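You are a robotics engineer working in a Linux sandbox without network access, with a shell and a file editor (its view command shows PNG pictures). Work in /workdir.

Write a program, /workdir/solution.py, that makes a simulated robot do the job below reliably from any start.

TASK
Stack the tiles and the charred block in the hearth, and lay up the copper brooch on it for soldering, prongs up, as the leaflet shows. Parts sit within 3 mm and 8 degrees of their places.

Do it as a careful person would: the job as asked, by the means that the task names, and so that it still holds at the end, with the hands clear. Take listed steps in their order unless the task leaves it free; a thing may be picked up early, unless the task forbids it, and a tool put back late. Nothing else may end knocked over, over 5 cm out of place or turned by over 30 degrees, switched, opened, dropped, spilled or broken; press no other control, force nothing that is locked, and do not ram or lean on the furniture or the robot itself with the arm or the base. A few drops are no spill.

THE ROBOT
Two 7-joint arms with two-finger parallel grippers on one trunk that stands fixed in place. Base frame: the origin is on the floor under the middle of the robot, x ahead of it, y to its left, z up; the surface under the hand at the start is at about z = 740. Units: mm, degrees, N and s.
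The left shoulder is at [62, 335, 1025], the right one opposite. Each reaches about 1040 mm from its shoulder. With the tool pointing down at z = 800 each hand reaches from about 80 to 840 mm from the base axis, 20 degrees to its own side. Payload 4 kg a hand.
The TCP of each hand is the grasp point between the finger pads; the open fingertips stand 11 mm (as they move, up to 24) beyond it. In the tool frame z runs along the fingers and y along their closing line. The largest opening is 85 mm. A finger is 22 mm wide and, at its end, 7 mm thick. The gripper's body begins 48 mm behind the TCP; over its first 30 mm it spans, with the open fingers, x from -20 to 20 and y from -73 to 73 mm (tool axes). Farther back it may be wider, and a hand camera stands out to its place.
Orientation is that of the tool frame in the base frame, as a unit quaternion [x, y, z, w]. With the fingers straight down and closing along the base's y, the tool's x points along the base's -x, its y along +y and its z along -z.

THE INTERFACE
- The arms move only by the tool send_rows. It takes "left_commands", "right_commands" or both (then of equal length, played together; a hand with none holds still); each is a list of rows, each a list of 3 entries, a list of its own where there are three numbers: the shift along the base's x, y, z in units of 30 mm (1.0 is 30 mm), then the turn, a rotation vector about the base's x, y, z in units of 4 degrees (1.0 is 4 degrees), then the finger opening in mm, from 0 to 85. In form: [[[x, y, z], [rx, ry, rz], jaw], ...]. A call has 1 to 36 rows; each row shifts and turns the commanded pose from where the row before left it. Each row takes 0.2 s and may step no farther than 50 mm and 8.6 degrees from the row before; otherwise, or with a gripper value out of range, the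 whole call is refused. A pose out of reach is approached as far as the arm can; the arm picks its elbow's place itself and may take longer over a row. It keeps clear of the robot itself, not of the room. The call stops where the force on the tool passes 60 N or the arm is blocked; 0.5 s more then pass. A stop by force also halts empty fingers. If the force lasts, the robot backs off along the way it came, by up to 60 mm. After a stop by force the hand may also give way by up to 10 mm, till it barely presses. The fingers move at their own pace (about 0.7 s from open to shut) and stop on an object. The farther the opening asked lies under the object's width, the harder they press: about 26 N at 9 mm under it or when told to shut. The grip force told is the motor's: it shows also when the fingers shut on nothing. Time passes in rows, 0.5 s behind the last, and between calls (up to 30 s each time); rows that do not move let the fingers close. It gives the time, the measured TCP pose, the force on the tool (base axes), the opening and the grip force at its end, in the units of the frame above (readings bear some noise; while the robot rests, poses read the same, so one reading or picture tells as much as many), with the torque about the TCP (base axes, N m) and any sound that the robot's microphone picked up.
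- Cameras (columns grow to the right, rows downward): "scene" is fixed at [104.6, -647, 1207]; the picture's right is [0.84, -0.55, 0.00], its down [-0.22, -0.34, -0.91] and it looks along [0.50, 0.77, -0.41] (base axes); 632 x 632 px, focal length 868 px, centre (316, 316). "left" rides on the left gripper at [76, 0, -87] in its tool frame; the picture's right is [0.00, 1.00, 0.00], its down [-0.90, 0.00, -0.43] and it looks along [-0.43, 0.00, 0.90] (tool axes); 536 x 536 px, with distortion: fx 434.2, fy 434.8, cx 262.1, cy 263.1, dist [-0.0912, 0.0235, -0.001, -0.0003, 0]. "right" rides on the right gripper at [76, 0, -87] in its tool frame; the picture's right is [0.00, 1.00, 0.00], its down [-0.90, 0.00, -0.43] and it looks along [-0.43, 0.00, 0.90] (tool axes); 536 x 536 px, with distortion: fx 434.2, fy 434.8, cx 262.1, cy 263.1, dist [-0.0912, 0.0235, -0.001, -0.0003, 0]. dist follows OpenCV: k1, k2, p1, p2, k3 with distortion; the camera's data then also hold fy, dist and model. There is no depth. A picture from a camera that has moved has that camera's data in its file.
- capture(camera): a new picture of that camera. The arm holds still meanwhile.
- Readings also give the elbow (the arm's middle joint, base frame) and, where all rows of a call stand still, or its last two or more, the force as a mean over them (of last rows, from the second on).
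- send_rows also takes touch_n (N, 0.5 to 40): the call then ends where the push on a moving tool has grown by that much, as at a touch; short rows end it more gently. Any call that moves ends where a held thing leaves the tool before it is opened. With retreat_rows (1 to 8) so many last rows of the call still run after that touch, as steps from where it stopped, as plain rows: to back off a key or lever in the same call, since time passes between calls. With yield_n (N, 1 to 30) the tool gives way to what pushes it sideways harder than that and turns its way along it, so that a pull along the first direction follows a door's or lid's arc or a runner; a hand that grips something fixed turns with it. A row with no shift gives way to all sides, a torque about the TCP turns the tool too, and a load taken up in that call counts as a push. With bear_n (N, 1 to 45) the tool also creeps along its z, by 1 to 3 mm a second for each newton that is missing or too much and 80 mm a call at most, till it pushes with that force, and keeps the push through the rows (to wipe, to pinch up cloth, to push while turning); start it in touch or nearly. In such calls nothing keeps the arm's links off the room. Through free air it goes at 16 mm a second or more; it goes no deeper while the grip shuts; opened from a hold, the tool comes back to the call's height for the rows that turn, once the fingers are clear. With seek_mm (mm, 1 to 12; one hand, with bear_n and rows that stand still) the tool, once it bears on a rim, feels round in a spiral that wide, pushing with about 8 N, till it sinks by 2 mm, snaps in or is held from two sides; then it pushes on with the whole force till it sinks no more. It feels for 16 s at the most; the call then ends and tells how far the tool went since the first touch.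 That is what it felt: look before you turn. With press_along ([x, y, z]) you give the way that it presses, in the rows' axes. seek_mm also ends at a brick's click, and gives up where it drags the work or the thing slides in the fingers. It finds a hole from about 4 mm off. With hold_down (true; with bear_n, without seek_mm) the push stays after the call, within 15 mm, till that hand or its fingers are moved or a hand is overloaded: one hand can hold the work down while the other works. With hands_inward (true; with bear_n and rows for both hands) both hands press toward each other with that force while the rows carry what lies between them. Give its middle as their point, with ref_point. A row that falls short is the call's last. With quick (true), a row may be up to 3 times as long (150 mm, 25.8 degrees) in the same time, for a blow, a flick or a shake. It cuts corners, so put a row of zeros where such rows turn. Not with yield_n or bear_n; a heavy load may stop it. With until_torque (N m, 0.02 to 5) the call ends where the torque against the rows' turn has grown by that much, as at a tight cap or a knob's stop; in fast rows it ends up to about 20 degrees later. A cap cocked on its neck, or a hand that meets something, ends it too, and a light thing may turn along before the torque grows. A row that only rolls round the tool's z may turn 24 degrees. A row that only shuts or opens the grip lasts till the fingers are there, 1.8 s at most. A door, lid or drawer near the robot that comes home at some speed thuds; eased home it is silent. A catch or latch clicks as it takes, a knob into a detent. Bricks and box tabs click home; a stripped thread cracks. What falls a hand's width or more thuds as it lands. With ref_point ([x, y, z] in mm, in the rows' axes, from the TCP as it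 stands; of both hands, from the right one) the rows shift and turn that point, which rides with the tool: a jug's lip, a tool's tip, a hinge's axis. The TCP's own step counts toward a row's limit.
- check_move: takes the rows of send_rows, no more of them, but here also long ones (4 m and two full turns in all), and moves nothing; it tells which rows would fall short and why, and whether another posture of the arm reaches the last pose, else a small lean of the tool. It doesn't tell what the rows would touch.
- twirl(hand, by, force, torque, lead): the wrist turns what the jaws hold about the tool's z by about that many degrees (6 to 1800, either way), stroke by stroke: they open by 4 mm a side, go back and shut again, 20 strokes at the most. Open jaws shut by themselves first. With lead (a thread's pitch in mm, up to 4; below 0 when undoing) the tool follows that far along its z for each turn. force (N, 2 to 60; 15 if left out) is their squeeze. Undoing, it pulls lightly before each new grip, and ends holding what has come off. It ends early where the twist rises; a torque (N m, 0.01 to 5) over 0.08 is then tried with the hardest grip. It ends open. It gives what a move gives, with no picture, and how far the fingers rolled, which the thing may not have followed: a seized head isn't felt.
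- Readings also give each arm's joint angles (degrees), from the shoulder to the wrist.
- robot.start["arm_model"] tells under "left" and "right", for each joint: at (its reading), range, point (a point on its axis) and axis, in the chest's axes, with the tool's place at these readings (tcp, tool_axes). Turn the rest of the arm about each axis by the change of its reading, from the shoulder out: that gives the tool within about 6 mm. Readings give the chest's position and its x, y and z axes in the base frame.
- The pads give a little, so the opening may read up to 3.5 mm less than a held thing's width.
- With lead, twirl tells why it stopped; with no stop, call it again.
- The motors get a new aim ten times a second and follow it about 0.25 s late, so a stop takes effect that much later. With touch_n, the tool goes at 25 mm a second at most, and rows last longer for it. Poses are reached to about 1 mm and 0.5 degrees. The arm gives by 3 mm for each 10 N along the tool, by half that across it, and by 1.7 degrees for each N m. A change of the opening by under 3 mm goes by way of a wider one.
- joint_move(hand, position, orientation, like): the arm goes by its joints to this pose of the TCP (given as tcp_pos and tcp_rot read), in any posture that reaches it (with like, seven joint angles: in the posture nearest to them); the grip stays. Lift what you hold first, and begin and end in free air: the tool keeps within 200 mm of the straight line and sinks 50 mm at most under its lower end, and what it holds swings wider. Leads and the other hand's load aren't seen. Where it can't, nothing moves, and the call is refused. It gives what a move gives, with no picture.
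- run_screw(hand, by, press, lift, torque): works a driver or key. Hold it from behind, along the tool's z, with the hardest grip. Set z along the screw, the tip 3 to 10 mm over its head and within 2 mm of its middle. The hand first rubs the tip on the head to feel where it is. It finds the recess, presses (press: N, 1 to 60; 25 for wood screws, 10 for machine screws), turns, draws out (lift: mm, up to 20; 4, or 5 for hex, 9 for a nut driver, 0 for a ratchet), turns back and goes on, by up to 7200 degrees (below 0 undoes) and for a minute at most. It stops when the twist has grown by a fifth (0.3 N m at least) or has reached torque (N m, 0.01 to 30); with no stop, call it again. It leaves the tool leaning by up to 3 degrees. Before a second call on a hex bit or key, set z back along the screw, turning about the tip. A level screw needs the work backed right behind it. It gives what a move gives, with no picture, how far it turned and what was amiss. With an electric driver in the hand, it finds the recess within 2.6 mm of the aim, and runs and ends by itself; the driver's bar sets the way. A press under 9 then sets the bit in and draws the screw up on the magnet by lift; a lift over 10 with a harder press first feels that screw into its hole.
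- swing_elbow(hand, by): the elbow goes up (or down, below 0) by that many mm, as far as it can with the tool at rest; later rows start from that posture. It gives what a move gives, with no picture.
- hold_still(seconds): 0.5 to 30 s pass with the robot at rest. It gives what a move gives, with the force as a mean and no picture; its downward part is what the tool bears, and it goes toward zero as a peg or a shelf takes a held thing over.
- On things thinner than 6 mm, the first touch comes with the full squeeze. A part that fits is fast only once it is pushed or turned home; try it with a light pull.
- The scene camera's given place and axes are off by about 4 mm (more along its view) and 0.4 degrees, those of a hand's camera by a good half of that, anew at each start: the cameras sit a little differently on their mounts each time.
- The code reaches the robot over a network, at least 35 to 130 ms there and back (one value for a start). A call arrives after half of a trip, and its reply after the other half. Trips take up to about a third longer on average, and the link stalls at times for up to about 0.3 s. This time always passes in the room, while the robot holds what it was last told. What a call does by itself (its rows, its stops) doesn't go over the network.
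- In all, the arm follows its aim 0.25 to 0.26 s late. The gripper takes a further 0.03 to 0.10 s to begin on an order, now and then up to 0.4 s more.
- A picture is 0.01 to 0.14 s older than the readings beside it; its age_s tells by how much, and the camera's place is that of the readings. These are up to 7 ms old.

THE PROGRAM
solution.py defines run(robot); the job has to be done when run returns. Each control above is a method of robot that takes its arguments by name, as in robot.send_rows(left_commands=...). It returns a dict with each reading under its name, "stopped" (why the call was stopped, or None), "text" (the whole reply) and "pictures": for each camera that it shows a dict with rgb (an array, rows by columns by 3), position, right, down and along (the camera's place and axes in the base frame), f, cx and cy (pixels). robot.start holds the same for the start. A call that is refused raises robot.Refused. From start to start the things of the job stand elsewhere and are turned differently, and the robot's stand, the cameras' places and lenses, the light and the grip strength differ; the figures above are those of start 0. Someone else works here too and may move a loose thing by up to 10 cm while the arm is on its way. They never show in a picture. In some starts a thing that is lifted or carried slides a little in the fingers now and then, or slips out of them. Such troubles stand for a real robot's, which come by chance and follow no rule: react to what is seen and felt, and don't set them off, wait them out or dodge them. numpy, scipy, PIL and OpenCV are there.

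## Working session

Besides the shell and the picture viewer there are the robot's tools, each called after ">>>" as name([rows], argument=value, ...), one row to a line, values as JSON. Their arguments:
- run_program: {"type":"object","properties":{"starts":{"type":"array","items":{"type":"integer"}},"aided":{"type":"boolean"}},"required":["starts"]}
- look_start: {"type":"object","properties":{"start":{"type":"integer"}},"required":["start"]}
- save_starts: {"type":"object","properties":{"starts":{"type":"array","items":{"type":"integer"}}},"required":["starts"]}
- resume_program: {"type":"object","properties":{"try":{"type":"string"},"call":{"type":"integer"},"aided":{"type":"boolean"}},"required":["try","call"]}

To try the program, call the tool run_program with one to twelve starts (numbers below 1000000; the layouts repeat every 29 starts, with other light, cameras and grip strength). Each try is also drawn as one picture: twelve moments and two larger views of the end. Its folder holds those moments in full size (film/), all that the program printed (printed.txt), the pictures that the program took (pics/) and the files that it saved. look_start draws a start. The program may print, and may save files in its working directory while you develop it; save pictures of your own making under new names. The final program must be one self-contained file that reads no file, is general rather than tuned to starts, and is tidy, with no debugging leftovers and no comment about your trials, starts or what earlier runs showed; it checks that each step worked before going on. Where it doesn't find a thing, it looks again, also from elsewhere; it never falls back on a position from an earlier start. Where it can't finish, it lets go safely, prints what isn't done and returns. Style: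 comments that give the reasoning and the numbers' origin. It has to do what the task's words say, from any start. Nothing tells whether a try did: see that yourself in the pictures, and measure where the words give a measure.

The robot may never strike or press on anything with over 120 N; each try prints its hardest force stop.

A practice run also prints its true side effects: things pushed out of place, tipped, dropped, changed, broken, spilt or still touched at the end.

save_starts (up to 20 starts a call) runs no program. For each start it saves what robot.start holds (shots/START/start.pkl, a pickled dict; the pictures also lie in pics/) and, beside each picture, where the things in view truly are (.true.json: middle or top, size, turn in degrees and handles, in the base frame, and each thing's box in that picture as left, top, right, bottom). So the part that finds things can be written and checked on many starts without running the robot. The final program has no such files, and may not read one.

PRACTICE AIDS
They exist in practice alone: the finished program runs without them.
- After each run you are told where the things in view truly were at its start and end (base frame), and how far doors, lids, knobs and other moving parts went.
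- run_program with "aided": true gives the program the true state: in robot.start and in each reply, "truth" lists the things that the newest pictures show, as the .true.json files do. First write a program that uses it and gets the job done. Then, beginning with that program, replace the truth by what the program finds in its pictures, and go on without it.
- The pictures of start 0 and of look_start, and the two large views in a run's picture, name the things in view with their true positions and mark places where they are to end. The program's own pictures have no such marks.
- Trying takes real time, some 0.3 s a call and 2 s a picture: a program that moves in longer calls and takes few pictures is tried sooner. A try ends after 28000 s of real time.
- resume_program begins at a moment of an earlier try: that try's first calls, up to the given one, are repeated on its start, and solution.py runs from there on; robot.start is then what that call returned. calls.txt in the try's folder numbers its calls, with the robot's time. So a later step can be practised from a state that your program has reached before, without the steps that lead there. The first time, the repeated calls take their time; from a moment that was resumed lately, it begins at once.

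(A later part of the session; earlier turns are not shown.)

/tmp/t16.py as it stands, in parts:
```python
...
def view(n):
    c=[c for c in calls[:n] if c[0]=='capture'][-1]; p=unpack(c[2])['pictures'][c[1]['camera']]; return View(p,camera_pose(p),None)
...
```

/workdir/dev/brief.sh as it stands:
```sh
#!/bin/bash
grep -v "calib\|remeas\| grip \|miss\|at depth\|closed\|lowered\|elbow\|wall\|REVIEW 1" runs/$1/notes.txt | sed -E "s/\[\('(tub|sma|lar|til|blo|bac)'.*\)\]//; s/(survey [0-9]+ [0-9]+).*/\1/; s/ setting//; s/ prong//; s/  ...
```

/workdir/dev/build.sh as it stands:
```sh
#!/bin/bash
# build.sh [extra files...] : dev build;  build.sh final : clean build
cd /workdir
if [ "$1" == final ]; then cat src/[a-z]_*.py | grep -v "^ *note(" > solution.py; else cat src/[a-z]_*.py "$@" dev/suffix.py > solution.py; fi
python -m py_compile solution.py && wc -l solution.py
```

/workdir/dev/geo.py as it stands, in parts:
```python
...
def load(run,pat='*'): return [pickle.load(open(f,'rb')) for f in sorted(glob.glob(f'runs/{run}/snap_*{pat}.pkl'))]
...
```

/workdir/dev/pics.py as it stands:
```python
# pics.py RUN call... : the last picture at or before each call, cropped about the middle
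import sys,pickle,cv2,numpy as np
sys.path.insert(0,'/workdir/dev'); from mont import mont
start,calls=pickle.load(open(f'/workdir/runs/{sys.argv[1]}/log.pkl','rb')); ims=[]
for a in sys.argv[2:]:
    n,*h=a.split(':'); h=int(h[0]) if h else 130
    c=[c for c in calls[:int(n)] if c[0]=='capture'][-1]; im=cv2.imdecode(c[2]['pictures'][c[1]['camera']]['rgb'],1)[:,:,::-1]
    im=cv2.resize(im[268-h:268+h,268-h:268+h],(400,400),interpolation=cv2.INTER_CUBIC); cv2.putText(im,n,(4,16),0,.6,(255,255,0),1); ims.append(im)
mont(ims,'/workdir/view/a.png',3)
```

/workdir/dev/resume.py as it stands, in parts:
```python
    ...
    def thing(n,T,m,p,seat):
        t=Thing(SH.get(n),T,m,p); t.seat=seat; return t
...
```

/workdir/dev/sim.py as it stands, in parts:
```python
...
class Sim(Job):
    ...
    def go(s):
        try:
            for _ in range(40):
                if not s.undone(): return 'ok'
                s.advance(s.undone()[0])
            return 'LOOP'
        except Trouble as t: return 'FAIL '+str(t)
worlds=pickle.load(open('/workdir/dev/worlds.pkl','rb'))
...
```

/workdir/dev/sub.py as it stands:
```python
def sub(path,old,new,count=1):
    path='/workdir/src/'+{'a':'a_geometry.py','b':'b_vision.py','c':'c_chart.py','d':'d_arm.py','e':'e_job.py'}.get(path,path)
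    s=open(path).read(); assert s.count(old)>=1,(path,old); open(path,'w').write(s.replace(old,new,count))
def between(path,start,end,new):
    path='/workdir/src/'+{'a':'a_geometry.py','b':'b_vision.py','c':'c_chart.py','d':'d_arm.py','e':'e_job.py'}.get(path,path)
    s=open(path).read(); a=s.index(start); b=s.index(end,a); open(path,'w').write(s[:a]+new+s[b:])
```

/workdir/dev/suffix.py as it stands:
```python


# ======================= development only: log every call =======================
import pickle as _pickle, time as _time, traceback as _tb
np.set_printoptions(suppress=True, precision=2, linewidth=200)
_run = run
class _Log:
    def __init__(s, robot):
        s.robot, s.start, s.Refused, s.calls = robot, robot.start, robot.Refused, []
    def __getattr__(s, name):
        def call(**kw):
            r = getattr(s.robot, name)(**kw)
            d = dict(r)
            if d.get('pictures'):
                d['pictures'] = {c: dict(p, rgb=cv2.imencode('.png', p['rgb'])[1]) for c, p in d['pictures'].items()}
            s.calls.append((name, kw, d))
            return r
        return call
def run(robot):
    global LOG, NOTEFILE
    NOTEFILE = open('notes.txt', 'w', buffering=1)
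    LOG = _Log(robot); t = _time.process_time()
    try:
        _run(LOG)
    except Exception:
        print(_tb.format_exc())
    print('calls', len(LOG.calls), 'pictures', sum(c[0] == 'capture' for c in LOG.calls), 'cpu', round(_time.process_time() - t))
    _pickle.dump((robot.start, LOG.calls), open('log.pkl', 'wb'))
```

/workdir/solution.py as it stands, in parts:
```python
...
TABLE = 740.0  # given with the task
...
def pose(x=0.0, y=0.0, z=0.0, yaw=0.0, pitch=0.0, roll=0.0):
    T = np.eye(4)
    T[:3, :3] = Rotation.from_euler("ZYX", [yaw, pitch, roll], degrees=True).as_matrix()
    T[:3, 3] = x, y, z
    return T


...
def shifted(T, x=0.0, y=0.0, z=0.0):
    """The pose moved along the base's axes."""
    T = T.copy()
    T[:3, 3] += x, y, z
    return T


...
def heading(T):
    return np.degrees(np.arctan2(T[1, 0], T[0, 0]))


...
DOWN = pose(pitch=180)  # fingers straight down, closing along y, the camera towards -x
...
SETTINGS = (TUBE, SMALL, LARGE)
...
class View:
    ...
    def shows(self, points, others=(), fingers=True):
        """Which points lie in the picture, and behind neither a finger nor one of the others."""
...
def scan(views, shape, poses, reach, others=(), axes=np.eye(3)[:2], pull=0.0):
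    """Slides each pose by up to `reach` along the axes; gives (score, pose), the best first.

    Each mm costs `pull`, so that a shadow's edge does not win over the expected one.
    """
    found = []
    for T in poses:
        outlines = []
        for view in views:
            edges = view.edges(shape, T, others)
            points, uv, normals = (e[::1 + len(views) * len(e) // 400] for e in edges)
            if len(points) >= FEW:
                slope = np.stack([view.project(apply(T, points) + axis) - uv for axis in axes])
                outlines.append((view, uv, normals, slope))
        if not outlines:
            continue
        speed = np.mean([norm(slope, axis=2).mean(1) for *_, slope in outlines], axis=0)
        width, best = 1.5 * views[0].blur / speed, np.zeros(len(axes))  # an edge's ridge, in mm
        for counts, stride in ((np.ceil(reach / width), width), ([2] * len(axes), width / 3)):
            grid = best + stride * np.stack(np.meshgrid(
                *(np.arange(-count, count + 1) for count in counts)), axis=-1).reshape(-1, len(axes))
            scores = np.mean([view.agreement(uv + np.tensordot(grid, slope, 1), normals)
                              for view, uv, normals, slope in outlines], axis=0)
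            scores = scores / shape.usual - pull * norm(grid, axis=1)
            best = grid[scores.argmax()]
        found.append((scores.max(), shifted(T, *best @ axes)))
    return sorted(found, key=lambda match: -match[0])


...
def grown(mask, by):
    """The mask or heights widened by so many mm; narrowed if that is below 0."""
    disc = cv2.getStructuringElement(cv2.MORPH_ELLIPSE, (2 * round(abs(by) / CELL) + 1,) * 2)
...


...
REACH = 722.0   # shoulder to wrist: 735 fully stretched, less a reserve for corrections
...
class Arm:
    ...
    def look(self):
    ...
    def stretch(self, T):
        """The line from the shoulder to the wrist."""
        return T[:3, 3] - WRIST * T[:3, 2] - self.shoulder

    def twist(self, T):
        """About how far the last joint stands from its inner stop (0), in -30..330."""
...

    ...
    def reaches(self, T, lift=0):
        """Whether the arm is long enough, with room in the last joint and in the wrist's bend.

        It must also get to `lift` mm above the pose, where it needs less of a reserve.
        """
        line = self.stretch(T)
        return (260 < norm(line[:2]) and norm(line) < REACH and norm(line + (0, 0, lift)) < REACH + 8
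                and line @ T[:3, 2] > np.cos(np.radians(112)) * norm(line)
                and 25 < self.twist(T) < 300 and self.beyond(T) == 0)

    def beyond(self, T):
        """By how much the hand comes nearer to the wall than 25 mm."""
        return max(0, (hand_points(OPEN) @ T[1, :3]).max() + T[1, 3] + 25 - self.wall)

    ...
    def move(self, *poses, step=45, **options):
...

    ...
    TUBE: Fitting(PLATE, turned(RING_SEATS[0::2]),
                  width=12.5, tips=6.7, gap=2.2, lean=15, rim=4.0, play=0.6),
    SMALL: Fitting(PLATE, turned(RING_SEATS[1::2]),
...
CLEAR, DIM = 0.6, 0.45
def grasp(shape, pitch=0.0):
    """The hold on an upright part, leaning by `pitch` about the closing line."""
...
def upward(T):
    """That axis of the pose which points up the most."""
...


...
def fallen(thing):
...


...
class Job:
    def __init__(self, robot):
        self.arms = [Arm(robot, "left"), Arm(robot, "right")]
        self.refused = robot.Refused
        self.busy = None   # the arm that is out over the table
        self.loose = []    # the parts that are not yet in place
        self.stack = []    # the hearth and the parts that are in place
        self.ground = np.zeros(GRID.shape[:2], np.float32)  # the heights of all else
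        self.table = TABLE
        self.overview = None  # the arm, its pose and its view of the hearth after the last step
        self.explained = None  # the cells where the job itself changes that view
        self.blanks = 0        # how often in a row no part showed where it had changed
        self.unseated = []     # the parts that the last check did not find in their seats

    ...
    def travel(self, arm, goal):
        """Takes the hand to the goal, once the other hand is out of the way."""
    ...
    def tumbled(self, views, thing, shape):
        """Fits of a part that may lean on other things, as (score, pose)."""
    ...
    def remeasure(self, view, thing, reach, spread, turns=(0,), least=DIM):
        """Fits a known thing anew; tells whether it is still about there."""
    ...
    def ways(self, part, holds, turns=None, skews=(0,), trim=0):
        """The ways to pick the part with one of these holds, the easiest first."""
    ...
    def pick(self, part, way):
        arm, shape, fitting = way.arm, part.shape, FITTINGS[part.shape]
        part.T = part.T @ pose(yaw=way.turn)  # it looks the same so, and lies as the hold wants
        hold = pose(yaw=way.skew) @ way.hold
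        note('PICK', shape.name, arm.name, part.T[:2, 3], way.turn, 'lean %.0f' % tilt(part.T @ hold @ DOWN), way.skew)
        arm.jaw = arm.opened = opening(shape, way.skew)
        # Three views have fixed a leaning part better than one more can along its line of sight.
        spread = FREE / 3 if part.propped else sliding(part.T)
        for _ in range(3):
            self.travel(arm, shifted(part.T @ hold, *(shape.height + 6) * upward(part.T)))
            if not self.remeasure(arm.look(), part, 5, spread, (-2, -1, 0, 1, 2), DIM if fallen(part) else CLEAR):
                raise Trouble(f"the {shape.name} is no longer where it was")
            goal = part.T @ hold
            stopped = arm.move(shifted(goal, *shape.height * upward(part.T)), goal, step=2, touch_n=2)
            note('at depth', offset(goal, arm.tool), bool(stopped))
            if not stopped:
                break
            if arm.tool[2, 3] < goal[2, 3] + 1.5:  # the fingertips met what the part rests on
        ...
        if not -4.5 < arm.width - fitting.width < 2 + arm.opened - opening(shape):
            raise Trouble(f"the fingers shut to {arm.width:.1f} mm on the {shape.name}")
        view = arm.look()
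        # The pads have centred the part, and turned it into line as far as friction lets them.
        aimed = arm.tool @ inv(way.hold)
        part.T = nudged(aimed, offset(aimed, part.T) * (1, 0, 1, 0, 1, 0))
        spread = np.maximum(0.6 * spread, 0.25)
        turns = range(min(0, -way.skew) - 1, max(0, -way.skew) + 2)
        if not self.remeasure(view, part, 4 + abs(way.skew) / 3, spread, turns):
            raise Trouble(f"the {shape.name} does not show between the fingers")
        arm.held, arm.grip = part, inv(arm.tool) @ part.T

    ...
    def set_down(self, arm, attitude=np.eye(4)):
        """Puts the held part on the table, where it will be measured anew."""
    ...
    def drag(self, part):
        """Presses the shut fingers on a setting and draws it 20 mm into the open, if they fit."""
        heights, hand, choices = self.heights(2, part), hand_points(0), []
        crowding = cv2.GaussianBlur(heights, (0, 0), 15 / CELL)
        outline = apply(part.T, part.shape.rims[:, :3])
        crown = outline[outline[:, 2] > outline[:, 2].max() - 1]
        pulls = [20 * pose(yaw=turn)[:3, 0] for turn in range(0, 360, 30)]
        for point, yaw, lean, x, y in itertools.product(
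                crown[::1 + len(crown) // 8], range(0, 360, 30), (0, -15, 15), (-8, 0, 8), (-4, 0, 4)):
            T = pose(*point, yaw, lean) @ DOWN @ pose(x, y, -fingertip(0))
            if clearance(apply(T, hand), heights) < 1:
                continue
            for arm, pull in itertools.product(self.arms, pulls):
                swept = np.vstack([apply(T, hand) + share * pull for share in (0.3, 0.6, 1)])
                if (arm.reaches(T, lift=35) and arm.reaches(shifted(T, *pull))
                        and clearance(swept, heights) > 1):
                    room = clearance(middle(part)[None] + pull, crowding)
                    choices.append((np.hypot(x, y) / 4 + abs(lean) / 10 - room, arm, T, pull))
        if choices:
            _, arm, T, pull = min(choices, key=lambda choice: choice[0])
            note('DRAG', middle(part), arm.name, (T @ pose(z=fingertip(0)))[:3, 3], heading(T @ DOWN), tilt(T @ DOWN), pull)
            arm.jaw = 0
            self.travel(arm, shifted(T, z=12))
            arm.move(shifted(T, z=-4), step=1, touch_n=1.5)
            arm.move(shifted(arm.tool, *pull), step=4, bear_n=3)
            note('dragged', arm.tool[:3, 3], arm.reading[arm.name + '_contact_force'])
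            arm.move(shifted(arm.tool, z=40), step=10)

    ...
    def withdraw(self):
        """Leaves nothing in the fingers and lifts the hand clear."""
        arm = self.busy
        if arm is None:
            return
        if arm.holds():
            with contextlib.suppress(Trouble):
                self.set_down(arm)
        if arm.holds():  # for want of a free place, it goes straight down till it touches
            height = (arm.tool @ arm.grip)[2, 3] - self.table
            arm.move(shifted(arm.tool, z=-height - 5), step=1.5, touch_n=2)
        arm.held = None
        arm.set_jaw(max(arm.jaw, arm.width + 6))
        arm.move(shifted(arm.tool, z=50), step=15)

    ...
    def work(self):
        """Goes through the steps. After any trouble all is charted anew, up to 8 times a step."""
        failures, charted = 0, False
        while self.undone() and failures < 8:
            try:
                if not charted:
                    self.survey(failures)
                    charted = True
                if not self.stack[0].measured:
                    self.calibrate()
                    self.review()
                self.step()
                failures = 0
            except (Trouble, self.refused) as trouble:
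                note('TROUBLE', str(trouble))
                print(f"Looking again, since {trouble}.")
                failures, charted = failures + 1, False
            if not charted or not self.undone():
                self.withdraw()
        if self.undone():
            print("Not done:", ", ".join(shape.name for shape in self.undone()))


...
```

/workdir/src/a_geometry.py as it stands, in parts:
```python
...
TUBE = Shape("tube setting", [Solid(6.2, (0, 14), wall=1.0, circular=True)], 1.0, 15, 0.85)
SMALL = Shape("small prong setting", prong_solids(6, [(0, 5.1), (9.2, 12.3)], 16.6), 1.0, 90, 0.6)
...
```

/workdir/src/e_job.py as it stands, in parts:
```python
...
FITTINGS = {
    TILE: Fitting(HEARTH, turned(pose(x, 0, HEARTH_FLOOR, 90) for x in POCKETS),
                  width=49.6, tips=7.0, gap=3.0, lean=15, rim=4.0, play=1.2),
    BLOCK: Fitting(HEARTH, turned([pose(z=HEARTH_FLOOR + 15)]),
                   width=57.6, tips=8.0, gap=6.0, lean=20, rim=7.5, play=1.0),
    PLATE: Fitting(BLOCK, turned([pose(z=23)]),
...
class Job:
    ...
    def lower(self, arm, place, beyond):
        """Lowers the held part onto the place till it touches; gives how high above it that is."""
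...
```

```bash
cd /workdir && python - <<'EOF'
import pickle,numpy as np
for run,a,b in(('025_start34',241,248),('025_start57',431,437)):
    start,calls=pickle.load(open(f'/workdir/runs/{run}/log.pkl','rb'))
    for n in range(a,b):
        name,kw,d=calls[n]; h='left'
        if name=='capture': print(n,'capture'); continue
        rows=kw.get(h+'_commands',[])
        print(n,name,len(rows),rows and round(rows[-1][2],1),{k:v for k,v in kw.items() if 'comm' not in k},d[h+'_tcp_pos'],d[h+'_contact_force'],d[h+'_width'],d[h+'_grip_force'],d['stopped'],[l for l in d['text'].split('\n') if 'sound' in l.lower()])
EOF
dev/brief.sh 025_start34 120 | awk '$1>=200 && $1<=285' | head -20; python dev/pics.py 025_start34 241:120 244:200 025_start34 2>/dev/null || python dev/pics.py 025_start34 241:120 244:200
```

```text
241 send_rows 2 21.5 {} [780.1, 0.7, 803.8] [-0.6, 0.1, -0.4] 22.1 0.1 None []
242 send_rows 2 21.5 {'touch_n': 3} [779.7, 1.1, 792.3] [-0.3, -0.2, -0.2] 22.1 0.1 None []
243 capture
244 send_rows 10 21.5 {'touch_n': 2} [781.4, 0.7, 774.9] [-1.0, 0.4, 1.0] 22.1 0.0 None []
245 send_rows 2 3.5 {} [782.3, 0.1, 778.3] [0.9, -0.5, 4.7] 0.0 0.0 None []
246 send_rows 2 6.0 {} [782.1, 0.1, 778.7] [0.0, 0.9, -1.2] 5.3 0.1 None []
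247 send_rows 4 6.0 {} [780.4, 1.0, 824.3] [-0.3, 0.3, -0.8] 5.3 0.1 None []
431 send_rows 2 21.5 {'touch_n': 3} [702.3, -107.4, 795.3] [0.3, 0.1, -0.3] 21.2 0.1 None []
432 capture
433 send_rows 11 21.5 {'touch_n': 2} [703.9, -106.7, 774.8] [0.3, -0.6, 0.1] 21.2 0.0 None []
434 send_rows 2 3.5 {} [704.5, -106.9, 778.0] [-0.2, 0.7, 2.5] 2.6 0.0 None []
435 send_rows 2 8.6 {} [704.2, -107.4, 777.8] [-0.5, 0.7, 3.1] 8.0 0.1 None []
436 send_rows 4 8.6 {} [703.4, -106.6, 824.8] [-0.4, 0.6, -0.2] 8.0 0.1 None []
203 SEAT tube left
226 identify small [552.32 24.33 740.67 25.32] s=1.02 1 
228 identify tube [800.84 9.9 740.68 -0. ] s=1.01 1 
228 PICK tube left [800.84 9.9 ] 0 lean 20 0
234 SET DOWN [788. 0. 740.68]
241 identify tube [786.37 0.19 740.67 -0.32] s=0.99 1 
241 PICK tube left [786.37 0.19] 0 lean 15 0
246 TROUBLE the fingers shut to 0.0 mm on the tube
252 stray tube [693. 19. 749.67 180. ] s=0.08 [ 6. 10.]
270 survey 8 8
272 identify small [553.03 24.98 740.67 25.45] s=0.80 1 
276 identify small [552.78 25.53 740.55 25.51] s=0.73 2 
279 identify small [552.89 25.61 740.43 24.77] s=0.67 3 
284 identify tube [789.38 0.76 740.69 -0. ] s=0.90 1 
284 PICK tube right [789.38 0.76] 210 lean 15 0
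```

View /workdir/view/a.png

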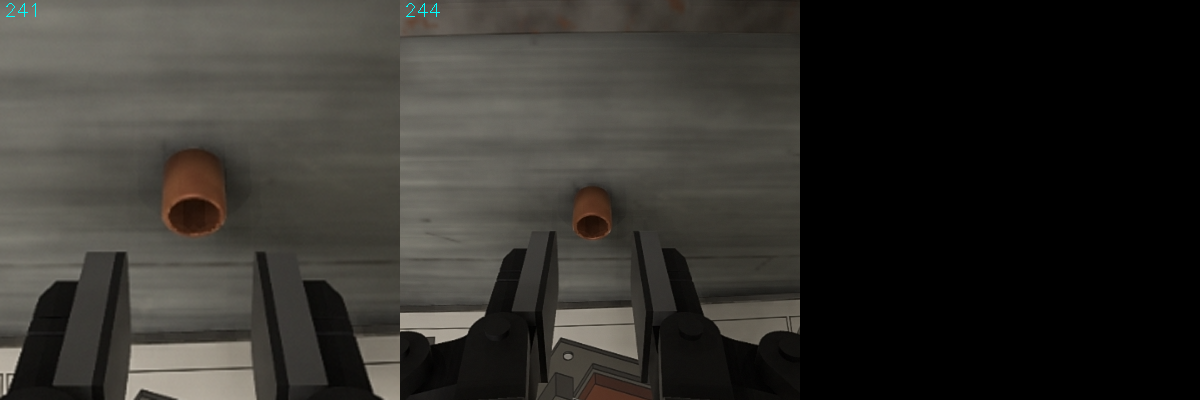

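```bash
cd /workdir && cat > /tmp/t29.py <<'EOF'
import re,glob,numpy as np,collections
D=collections.defaultdict(list)
for f in sorted(glob.glob('/workdir/runs/01[2-9]*/notes.txt')+glob.glob('/workdir/runs/02*/notes.txt')):
    cur=None
    for l in open(f):
        if m:=re.match(r' *\d+ PICK (\w+).* lean (\d+)',l): cur=[m[1],int(m[2])]
        elif cur and (m:=re.match(r' *\d+ at depth \[(.*?)\]',l)): cur[2:]=[np.array(m[1].split(),float)]
        elif cur and len(cur)==3 and (m:=re.match(r' *\d+ closed (\S+)',l)):
            if cur[0] in('tube','small') and cur[1]<=20: D[cur[0],cur[1]//5*5].append((cur[2][2],float(m[1]),cur[2][1]))
            cur=None
for k in sorted(D):
    v=np.array(D[k]); bad=v[v[:,1]<9]
    print(k,len(v),'z off mean %.2f sd %.2f min %.2f'%(v[:,0].mean(),v[:,0].std(),v[:,0].min()),'width min %.1f'%v[v[:,1]>=9,1].min(),'bad',bad.round(1).tolist())
EOF
python /tmp/t29.py; cat > /tmp/t30.py <<'EOF'
exec(open('/workdir/dev/sim.py').read().split("if __name__")[0])
FITTINGS[TUBE]=FITTINGS[TUBE]._replace(lean=10); FITTINGS[SMALL]=FITTINGS[SMALL]._replace(lean=15)
for i in range(29):
    s=Sim(worlds[i]); r=s.go(); print(i,r[:30],' '.join(x for x in s.log if x[:3] in('(tu','(sm')),end=' | ')
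EOF
timeout 500 python /tmp/t30.py
```

```text
('small', 0) 90 z off mean -0.36 sd 0.80 min -3.54 width min 11.6 bad []
('small', 5) 23 z off mean -0.30 sd 0.68 min -1.73 width min 11.7 bad []
('small', 10) 7 z off mean -0.04 sd 0.74 min -0.85 width min 11.8 bad []
('small', 15) 7 z off mean -0.40 sd 0.62 min -1.07 width min 11.7 bad []
('small', 20) 6 z off mean -0.06 sd 0.78 min -1.16 width min 11.8 bad []
('tube', 0) 116 z off mean -0.01 sd 0.73 min -1.87 width min 12.4 bad []
('tube', 5) 27 z off mean 0.08 sd 0.70 min -1.14 width min 12.5 bad []
('tube', 10) 14 z off mean 0.23 sd 0.73 min -0.68 width min 12.6 bad [[0.1, 3.5, 0.3]]
('tube', 15) 7 z off mean -0.45 sd 0.56 min -1.04 width min 12.7 bad [[-1.0, 0.0, -0.0], [-1.0, 2.6, -0.1]]
('tube', 20) 1 z off mean 0.65 sd 0.00 min 0.65 width min 12.8 bad []
0 ok  | 1 ok (tuR15) | 2 ok (smR0) | 3 ok  | 4 ok  | 5 ok (tuR20) | 6 ok  | 7 ok  | 8 ok  | 9 ok  | 10 ok  | 11 ok  | 12 ok  | 13 ok  | 14 ok (tuR15) | 15 ok  | 16 ok  | 17 ok (smR20) | 18 ok  | 19 ok  | 20 ok  | 21 ok  | 22 ok (tuR5) (smR20) | 23 ok  | 24 ok  | 25 ok  | 26 ok  | 27 ok  | 28 ok (tuR0) (smL20) | 
```

```bash
cd /workdir && python - <<'EOF'
exec(open('dev/sub.py').read())
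sub('e','width=12.5, tips=6.7, gap=2.2, lean=15','width=12.5, tips=6.7, gap=2.2, lean=10')
sub('e','''        if not self.remeasure(view, part, 4 + abs(way.skew) / 3, spread, turns):
''','''        shows = self.remeasure(view, part, 4 + abs(way.skew) / 3, spread, turns)
        if not shows and not fallen(part):  # at a steep lean the hearth may be in the camera's way
''')
sub('e','''            except (Trouble, self.refused) as trouble:
''','''            except self.troubles as trouble:
''')
sub('e','''        self.refused = robot.Refused
''','''        self.troubles = Trouble, robot.Refused, np.linalg.LinAlgError
''')
sub('e','''            with contextlib.suppress(Trouble):
                self.set_down(arm)''','''            with contextlib.suppress(*self.troubles):
                self.set_down(arm)''')
EOF
dev/build.sh final && awk 'length>100 {print FILENAME":"FNR": "length}' src/*.py | while IFS=: read f n l; do line=$(sed -n ${n}p $f); case "$line" in *note\(*) ;; *) echo "${f:4:1}$n$l|$line";; esac; done; python -m pyflakes solution.py 2>&1 | head; python -m pycodestyle --version 2>&1 | head -1
```

```text
1637 solution.py
b18 103|    """Scales a pose's misfit to units of its error, which the models' own faults keep over a floor."""
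b51 103|        return np.min([cv2.GaussianBlur(norm(now - np.roll(earlier, shift, (0, 1)), axis=2), (0, 0), 2)
b137 101|                *(np.arange(-count, count + 1) for count in counts)), axis=-1).reshape(-1, len(axes))
d99 101|        return (260 < norm(line[:2]) and norm(line) < REACH and norm(line + (0, 0, lift)) < REACH + 8
e161 108|            self.travel(self.busy, pose(380, 430 * self.busy.side, TABLE + 340, 60 * self.busy.side) @ DOWN)
e194 101|        """Brings the joints back to the usual posture, where 200 mm all around the hand are free."""
e277 102|        change *= ~grown(self.explained | ~view.shows(points.reshape(-1, 3)).reshape(levels.shape), 8)
e281 102|        changed = near >= 0.8 * over.max() if shape in SETTINGS else grown(grown(change > 0.2, 4), -4)
e364 104|        origin = pose(*thing.T[:2, 3], thing.T[2, 3] if thing.propped else self.table, heading(thing.T))
e388 103|            found += [(score - 0.05, T, shape, True) for score, T in self.tumbled(views, thing, shape)]
e489 102|        for way in self.ways(part, [grasp(part.shape, pitch) for pitch in range(-lean, lean + 1, 5)]):
e596 114|            if not self.remeasure(arm.look(), part, 5, spread, (-2, -1, 0, 1, 2), DIM if fallen(part) else CLEAR):
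e599 102|            stopped = arm.move(shifted(goal, *shape.height * upward(part.T)), goal, step=2, touch_n=2)
e714 104|        """Whether the picture shows the part in its seat, well within the task's 3 mm and 8 degrees."""
e775 103|                crown[::1 + len(crown) // 8], range(0, 360, 30), (0, -15, 15), (-8, 0, 8), (-4, 0, 4)):
python3.13: No module named pyflakes
python3.13: No module named pycodestyle
```

```bash
cd /workdir && python - <<'EOF'
exec(open('dev/sub.py').read())
sub('b','''"""Scales a pose's misfit to units of its error, which the models' own faults keep over a floor."""''','''"""Scales a pose's misfit to units of its error; the models' own faults set a floor to that."""''')
sub('b','''        return np.min([cv2.GaussianBlur(norm(now - np.roll(earlier, shift, (0, 1)), axis=2), (0, 0), 2)
                       for shift in itertools.product(range(-3, 4), repeat=2)], axis=0)
''','''        differences = (norm(now - np.roll(earlier, shift, (0, 1)), axis=2)
                       for shift in itertools.product(range(-3, 4), repeat=2))
        return np.min([cv2.GaussianBlur(image, (0, 0), 2) for image in differences], axis=0)
''')
sub('b','''            grid = best + stride * np.stack(np.meshgrid(
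                *(np.arange(-count, count + 1) for count in counts)), axis=-1).reshape(-1, len(axes))
''','''            steps = np.meshgrid(*(np.arange(-count, count + 1) for count in counts))
            grid = best + stride * np.stack(steps, axis=-1).reshape(-1, len(axes))
''')
between('d','''        """Whether the arm is long enough''','''    def beyond(self''','''        """Whether the arm gets there, and also to `lift` mm above, where less reserve is needed.

        The limits keep 5 degrees or more short of the elbow's, the wrist's and the last joint's
        stops (145, 117 and 175 in the arm model).
        """
        line = self.stretch(T)
        return (260 < norm(line[:2]) and norm(line) < REACH
                and norm(line + (0, 0, lift)) < REACH + 8
                and line @ T[:3, 2] > np.cos(np.radians(112)) * norm(line)
                and 25 < self.twist(T) < 300 and self.beyond(T) == 0)

''')
sub('e','''            self.travel(self.busy, pose(380, 430 * self.busy.side, TABLE + 340, 60 * self.busy.side) @ DOWN)
''','''            side = self.busy.side
            self.travel(self.busy, pose(380, 430 * side, TABLE + 340, 60 * side) @ DOWN)
''')
sub('e','''"""Brings the joints back to the usual posture, where 200 mm all around the hand are free."""''','''"""Brings the joints back to the usual posture, where 200 mm round the hand are free."""''')
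sub('e','''        change *= ~grown(self.explained | ~view.shows(points.reshape(-1, 3)).reshape(levels.shape), 8)
''','''        seen = view.shows(points.reshape(-1, 3)).reshape(levels.shape)
        change *= ~grown(self.explained | ~seen, 8)
''')
sub('e','''        changed = near >= 0.8 * over.max() if shape in SETTINGS else grown(grown(change > 0.2, 4), -4)
''','''        changed = (near >= 0.8 * over.max() if shape in SETTINGS
                   else grown(grown(change > 0.2, 4), -4))
''')
sub('e','''        origin = pose(*thing.T[:2, 3], thing.T[2, 3] if thing.propped else self.table, heading(thing.T))
''','''        level = thing.T[2, 3] if thing.propped else self.table
        origin = pose(*thing.T[:2, 3], level, heading(thing.T))
''')
sub('e','''            found += [(score - 0.05, T, shape, True) for score, T in self.tumbled(views, thing, shape)]
''','''            found += [(score - 0.05, T, shape, True)
                      for score, T in self.tumbled(views, thing, shape)]
''')
sub('e','''        for way in self.ways(part, [grasp(part.shape, pitch) for pitch in range(-lean, lean + 1, 5)]):
''','''        holds = [grasp(part.shape, pitch) for pitch in range(-lean, lean + 1, 5)]
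        for way in self.ways(part, holds):
''')
sub('e','''            if not self.remeasure(arm.look(), part, 5, spread, (-2, -1, 0, 1, 2), DIM if fallen(part) else CLEAR):
''','''            if not self.remeasure(arm.look(), part, 5, spread, (-2, -1, 0, 1, 2), least):
''')
sub('e','''        for _ in range(3):
            self.travel(arm, shifted(part.T @ hold''','''        least = DIM if fallen(part) or part.propped else CLEAR
        for _ in range(3):
            self.travel(arm, shifted(part.T @ hold''')
sub('e','''            stopped = arm.move(shifted(goal, *shape.height * upward(part.T)), goal, step=2, touch_n=2)
''','''            above = shifted(goal, *shape.height * upward(part.T))
            stopped = arm.move(above, goal, step=2, touch_n=2)
''')
sub('e','''"""Whether the picture shows the part in its seat, well within the task's 3 mm and 8 degrees."""''','''"""Whether the picture shows the part in its seat, within the task's 3 mm and 8 degrees."""''')
sub('e','''        for point, yaw, lean, x, y in itertools.product(
                crown[::1 + len(crown) // 8], range(0, 360, 30), (0, -15, 15), (-8, 0, 8), (-4, 0, 4)):
''','''        for point, yaw, lean, x, y in itertools.product(
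                crown[::1 + len(crown) // 8], range(0, 360, 30), (0, -15, 15),
                (-8, 0, 8), (-4, 0, 4)):
''')
EOF
dev/build.sh final && python - <<'EOF'
import ast,collections,re
src=open('/workdir/solution.py').read(); t=ast.parse(src)
words=collections.Counter(re.findall(r'[A-Za-z_]\w*',src))
for n in ast.walk(t):
    if isinstance(n,(ast.FunctionDef,ast.ClassDef)) and words[n.name]<2: print('unused',n.name)
    if isinstance(n,ast.FunctionDef):
        st={x.id for x in ast.walk(n) if isinstance(x,ast.Name) and isinstance(x.ctx,ast.Store)}|{a.arg for a in n.args.args}
        ld={x.id for x in ast.walk(n) if isinstance(x,ast.Name) and isinstance(x.ctx,ast.Load)}
        if st-ld-{'_','self'}: print(n.name,st-ld-{'_','self'})
        if n.end_lineno-n.lineno>40: print('long',n.name,n.end_lineno-n.lineno)
for n in t.body:
    if isinstance(n,ast.Assign):
        for x in ast.walk(n.targets[0]):
            if isinstance(x,ast.Name) and words[x.id]<2: print('unused',x.id)
print([i+1 for i,l in enumerate(src.split('\n')) if len(l)>100 or l.rstrip()!=l]); print(len(src))
EOF
sed -n '/^class Job/,/def look_around/p' solution.py
```

```text
1649 solution.py
long chart 51
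long calibrate 41
long identify 42
lower {'stopped'}
[]
84796
class Job:
    def __init__(self, robot):
        self.arms = [Arm(robot, "left"), Arm(robot, "right")]
        self.troubles = Trouble, robot.Refused, np.linalg.LinAlgError
        self.busy = None   # the arm that is out over the table
        self.loose = []    # the parts that are not yet in place
        self.stack = []    # the hearth and the parts that are in place
        self.ground = np.zeros(GRID.shape[:2], np.float32)  # the heights of all else
        self.table = TABLE
        self.overview = None  # the arm, its pose and its view of the hearth after the last step
        self.explained = None  # the cells where the job itself changes that view
        self.blanks = 0        # how often in a row no part showed where it had changed
        self.unseated = []     # the parts that the last check did not find in their seats

    def placed(self, shape):
        return [thing for thing in self.stack if thing.shape is shape]

    def undone(self):
        """The leaflet's steps that are still to do."""
        steps = list(STEPS)
        for thing in self.stack[1:]:
            steps.remove(thing.shape)
        return steps

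    def others(self, *but):
        """The known things that may stand in a camera's way."""
        return [thing for thing in self.stack + self.loose if thing.measured and thing not in but]

    def heights(self, margin, but=None, trim=0):
        """The heights of all but one thing, widened by a margin; the ground's first trimmed."""
        things = [thing for thing in self.stack + self.loose if thing is not but]
        return grown(relief(grown(self.ground, -trim), things), margin)

    # ------------------------------------------------------------------ moving about

    def travel(self, arm, goal):
        """Takes the hand to the goal, once the other hand is out of the way."""
        if self.busy not in (None, arm):
            side = self.busy.side
            self.travel(self.busy, pose(380, 430 * side, TABLE + 340, 60 * side) @ DOWN)
        self.busy = arm
        # An arm that fell short may get there once its elbow is raised, else from a fresh posture.
        for attempt in range(3):
            if attempt == 2 or arm.flipped():
                self.unwind(arm)
            if self.fly(arm, goal):
                return
        raise Trouble(f"the {arm.name} arm fell short of its goal")

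    def fly(self, arm, goal):
        """Moves the hand over all that stands on the way; tells whether it got there."""
        points = np.vstack([hand_points(round(arm.width)), hand_points(round(arm.jaw))])
        if arm.held:
            points = np.vstack([points, apply(arm.grip, arm.held.shape.rims[:, :3])])
        # Any loose thing may have been moved, so the way leads over the tallest (31 mm) anywhere.
        heights = np.maximum(self.heights(16, arm.held), 28)
        path = [arm.tool] + arm.between(arm.tool, goal, 25, arm.winding(goal))
        path = [shifted(T, y=-arm.beyond(T)) for T in path[:-1]] + [goal]
        lifts = np.array([max(0, 9 - clearance(apply(T, points), heights)) for T in path])
        steps = np.arange(len(path))
        lifts = (lifts - 18 * abs(steps[:, None] - steps)).max(1)  # ramps, not steps
        stopped = arm.move(*(shifted(T, z=lift) for T, lift in zip(path, lifts)),
                           step=32 if arm.held else 45)
        if not stopped and lifts[-1] > 0.5 and apart(arm.tool, goal) < 10:
            stopped = arm.move(goal, step=5, touch_n=3)
        if stopped:
            raise Trouble(f"the {arm.name} hand was {stopped.split(';')[0]}")
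        return norm(offset(arm.tool, goal)) < 10

    def unwind(self, arm):
        """Brings the joints back to the usual posture, where 200 mm round the hand are free."""
        free = pose(420, 200 * arm.side, TABLE + 300, 60 * arm.side) @ DOWN
        # With its last joint at the stop the arm does not follow, so the hand first spins back.
        last = arm.reading[arm.name + "_joint angles"][6]
        eased = shifted(arm.tool, z=40) @ pose(yaw=last - np.clip(last, -120, 120))
        arm.move(shifted(eased, z=-20), eased, shifted(eased, *free[:3, 3] - eased[:3, 3]))
        arm.straighten(free)

    def viewpoints(self, point, distance, pitches=(0, -10, -20, 45, 55)):
        """Each arm's tool poses whose camera looks at the point, as (arm, pose).

        The usual pitches put the camera 20 to 45 degrees off the vertical.
        """
        heights, found = self.heights(16), []
        for farther in (1, 1.35, 1.8):  # a leaflet may be in the hand's way
            for arm, pitch, yaw in itertools.product(self.arms, pitches, range(0, 360, 15)):
                turn = pose(yaw=yaw, pitch=pitch) @ DOWN
                camera = turn @ arm.mount
                T = shifted(turn, *point - farther * distance * camera[:3, 2] - camera[:3, 3])
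                if arm.reaches(T) and clearance(apply(T, hand_points(OPEN)), heights) > 20:
                    found.append((arm, T))
            if found:
                return found
        raise OutOfReach("neither camera can be brought near enough")

    def effort(self, arm, T):
        """A rough cost of going there, in mm of travel."""
        return (apart(arm.tool, T) + abs(arm.winding(T)) + 40 * max(0, 20 - arm.bend(T))
                + 3 * tilt(T @ DOWN) + 300 * (self.busy not in (None, arm)))

    def look_from(self, arm, T):
        arm.jaw = OPEN
        self.travel(arm, T)
        return arm.look()

    def look_at(self, point, distance, unlike=()):
        """A picture of the point from the handiest side, or from another than in these views."""
        def cost(arm, T):
            along = (T @ arm.mount)[:3, 2]
            return self.effort(arm, T) - 1500 * min(
                [0.6] + [norm(along - view.T[:3, 2]) for view in unlike])

        choices = self.viewpoints(point, distance)
        return self.look_from(*min(choices, key=lambda choice: cost(*choice)))

    # ------------------------------------------------------------------ finding things

    def survey(self, failures):
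        """Charts the table from 320 mm up, over the leaflet's top; each time from elsewhere."""
        change, stray = self.stray() if self.overview else (0, None)
        aside = (0, 45, -30)[failures % 3]
        front = 340 if failures > 1 else 430  # a tube may roll as far as the table's edge
        views = []
        for arm in sorted(self.arms, key=lambda arm: arm is not self.busy):
            for x, y, yaw in ((front, 110, 5), (600, 110, 10), (600, 330, 35), (front, 330, 35)):
                T = pose(x, (y + aside) * arm.side, TABLE + 320, (yaw + aside / 6) * arm.side)
                views.append(self.look_from(arm, T @ DOWN))
        # Light and shade alone change the view by up to 0.2, and by more where no part shows.
        strays = self.unseated or [stray] * (change > 0.25 and self.blanks < 2)
        self.unseated = []
        wanted = [shape for shape in self.undone()[len(strays):] if shape not in SETTINGS]
        found, self.ground, wall = chart(views, wanted + [HEARTH] * (not self.stack),
                                         self.stack + strays)
        self.arms[0].wall = max(wall, 480)  # the hand has just been that far
        self.stack += [thing for thing in found if thing.shape is HEARTH]
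        self.loose = strays + [thing for thing in found if thing.shape is not HEARTH]
        # Copper on copper shows less: if a part is missing, a fainter change is worth a look.
        if not strays and change > 0.12 and len(self.loose) < len(self.undone()):
            self.loose.append(stray)
        if not self.stack:
            raise Trouble("the hearth was not found")

    def stray(self):
        """How much the view of the hearth has changed, and the part if it has dropped there."""
        arm, T, before = self.overview
        view, shape = self.look_from(arm, T), self.undone()[0]
        levels = self.table + relief(np.zeros_like(self.ground), self.stack)
        points = np.dstack([GRID, levels + shape.height / 2])
        change = sample(view.changes(before, self.stack[-1].T[:3, 3]), view.project(points))
        seen = view.shows(points.reshape(-1, 3)).reshape(levels.shape)
        change *= ~grown(self.explained | ~seen, 8)
        near = cv2.GaussianBlur(change, (0, 0), shape.half[1] / 2 / CELL)
        over = near * footprint(HEARTH, self.stack[0].T, GRID, 6)
        # A large part is outlined where its shadow ends, a setting by its strongest change.
        changed = (near >= 0.8 * over.max() if shape in SETTINGS
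                   else grown(grown(change > 0.2, 4), -4))
        piece = max(blobs(changed), key=lambda piece: over[piece].max(), default=None)
        if piece is None:
            return 0, None
        xy, sides, yaw = cv2.minAreaRect(GRID[piece].astype(np.float32))
        T = pose(*xy, np.median(levels[piece]), yaw + 90 * (sides[0] < sides[1]))
        return float(over.max()), Thing(shape, T, propped=True)

    def look_around(self, arm, point):
```

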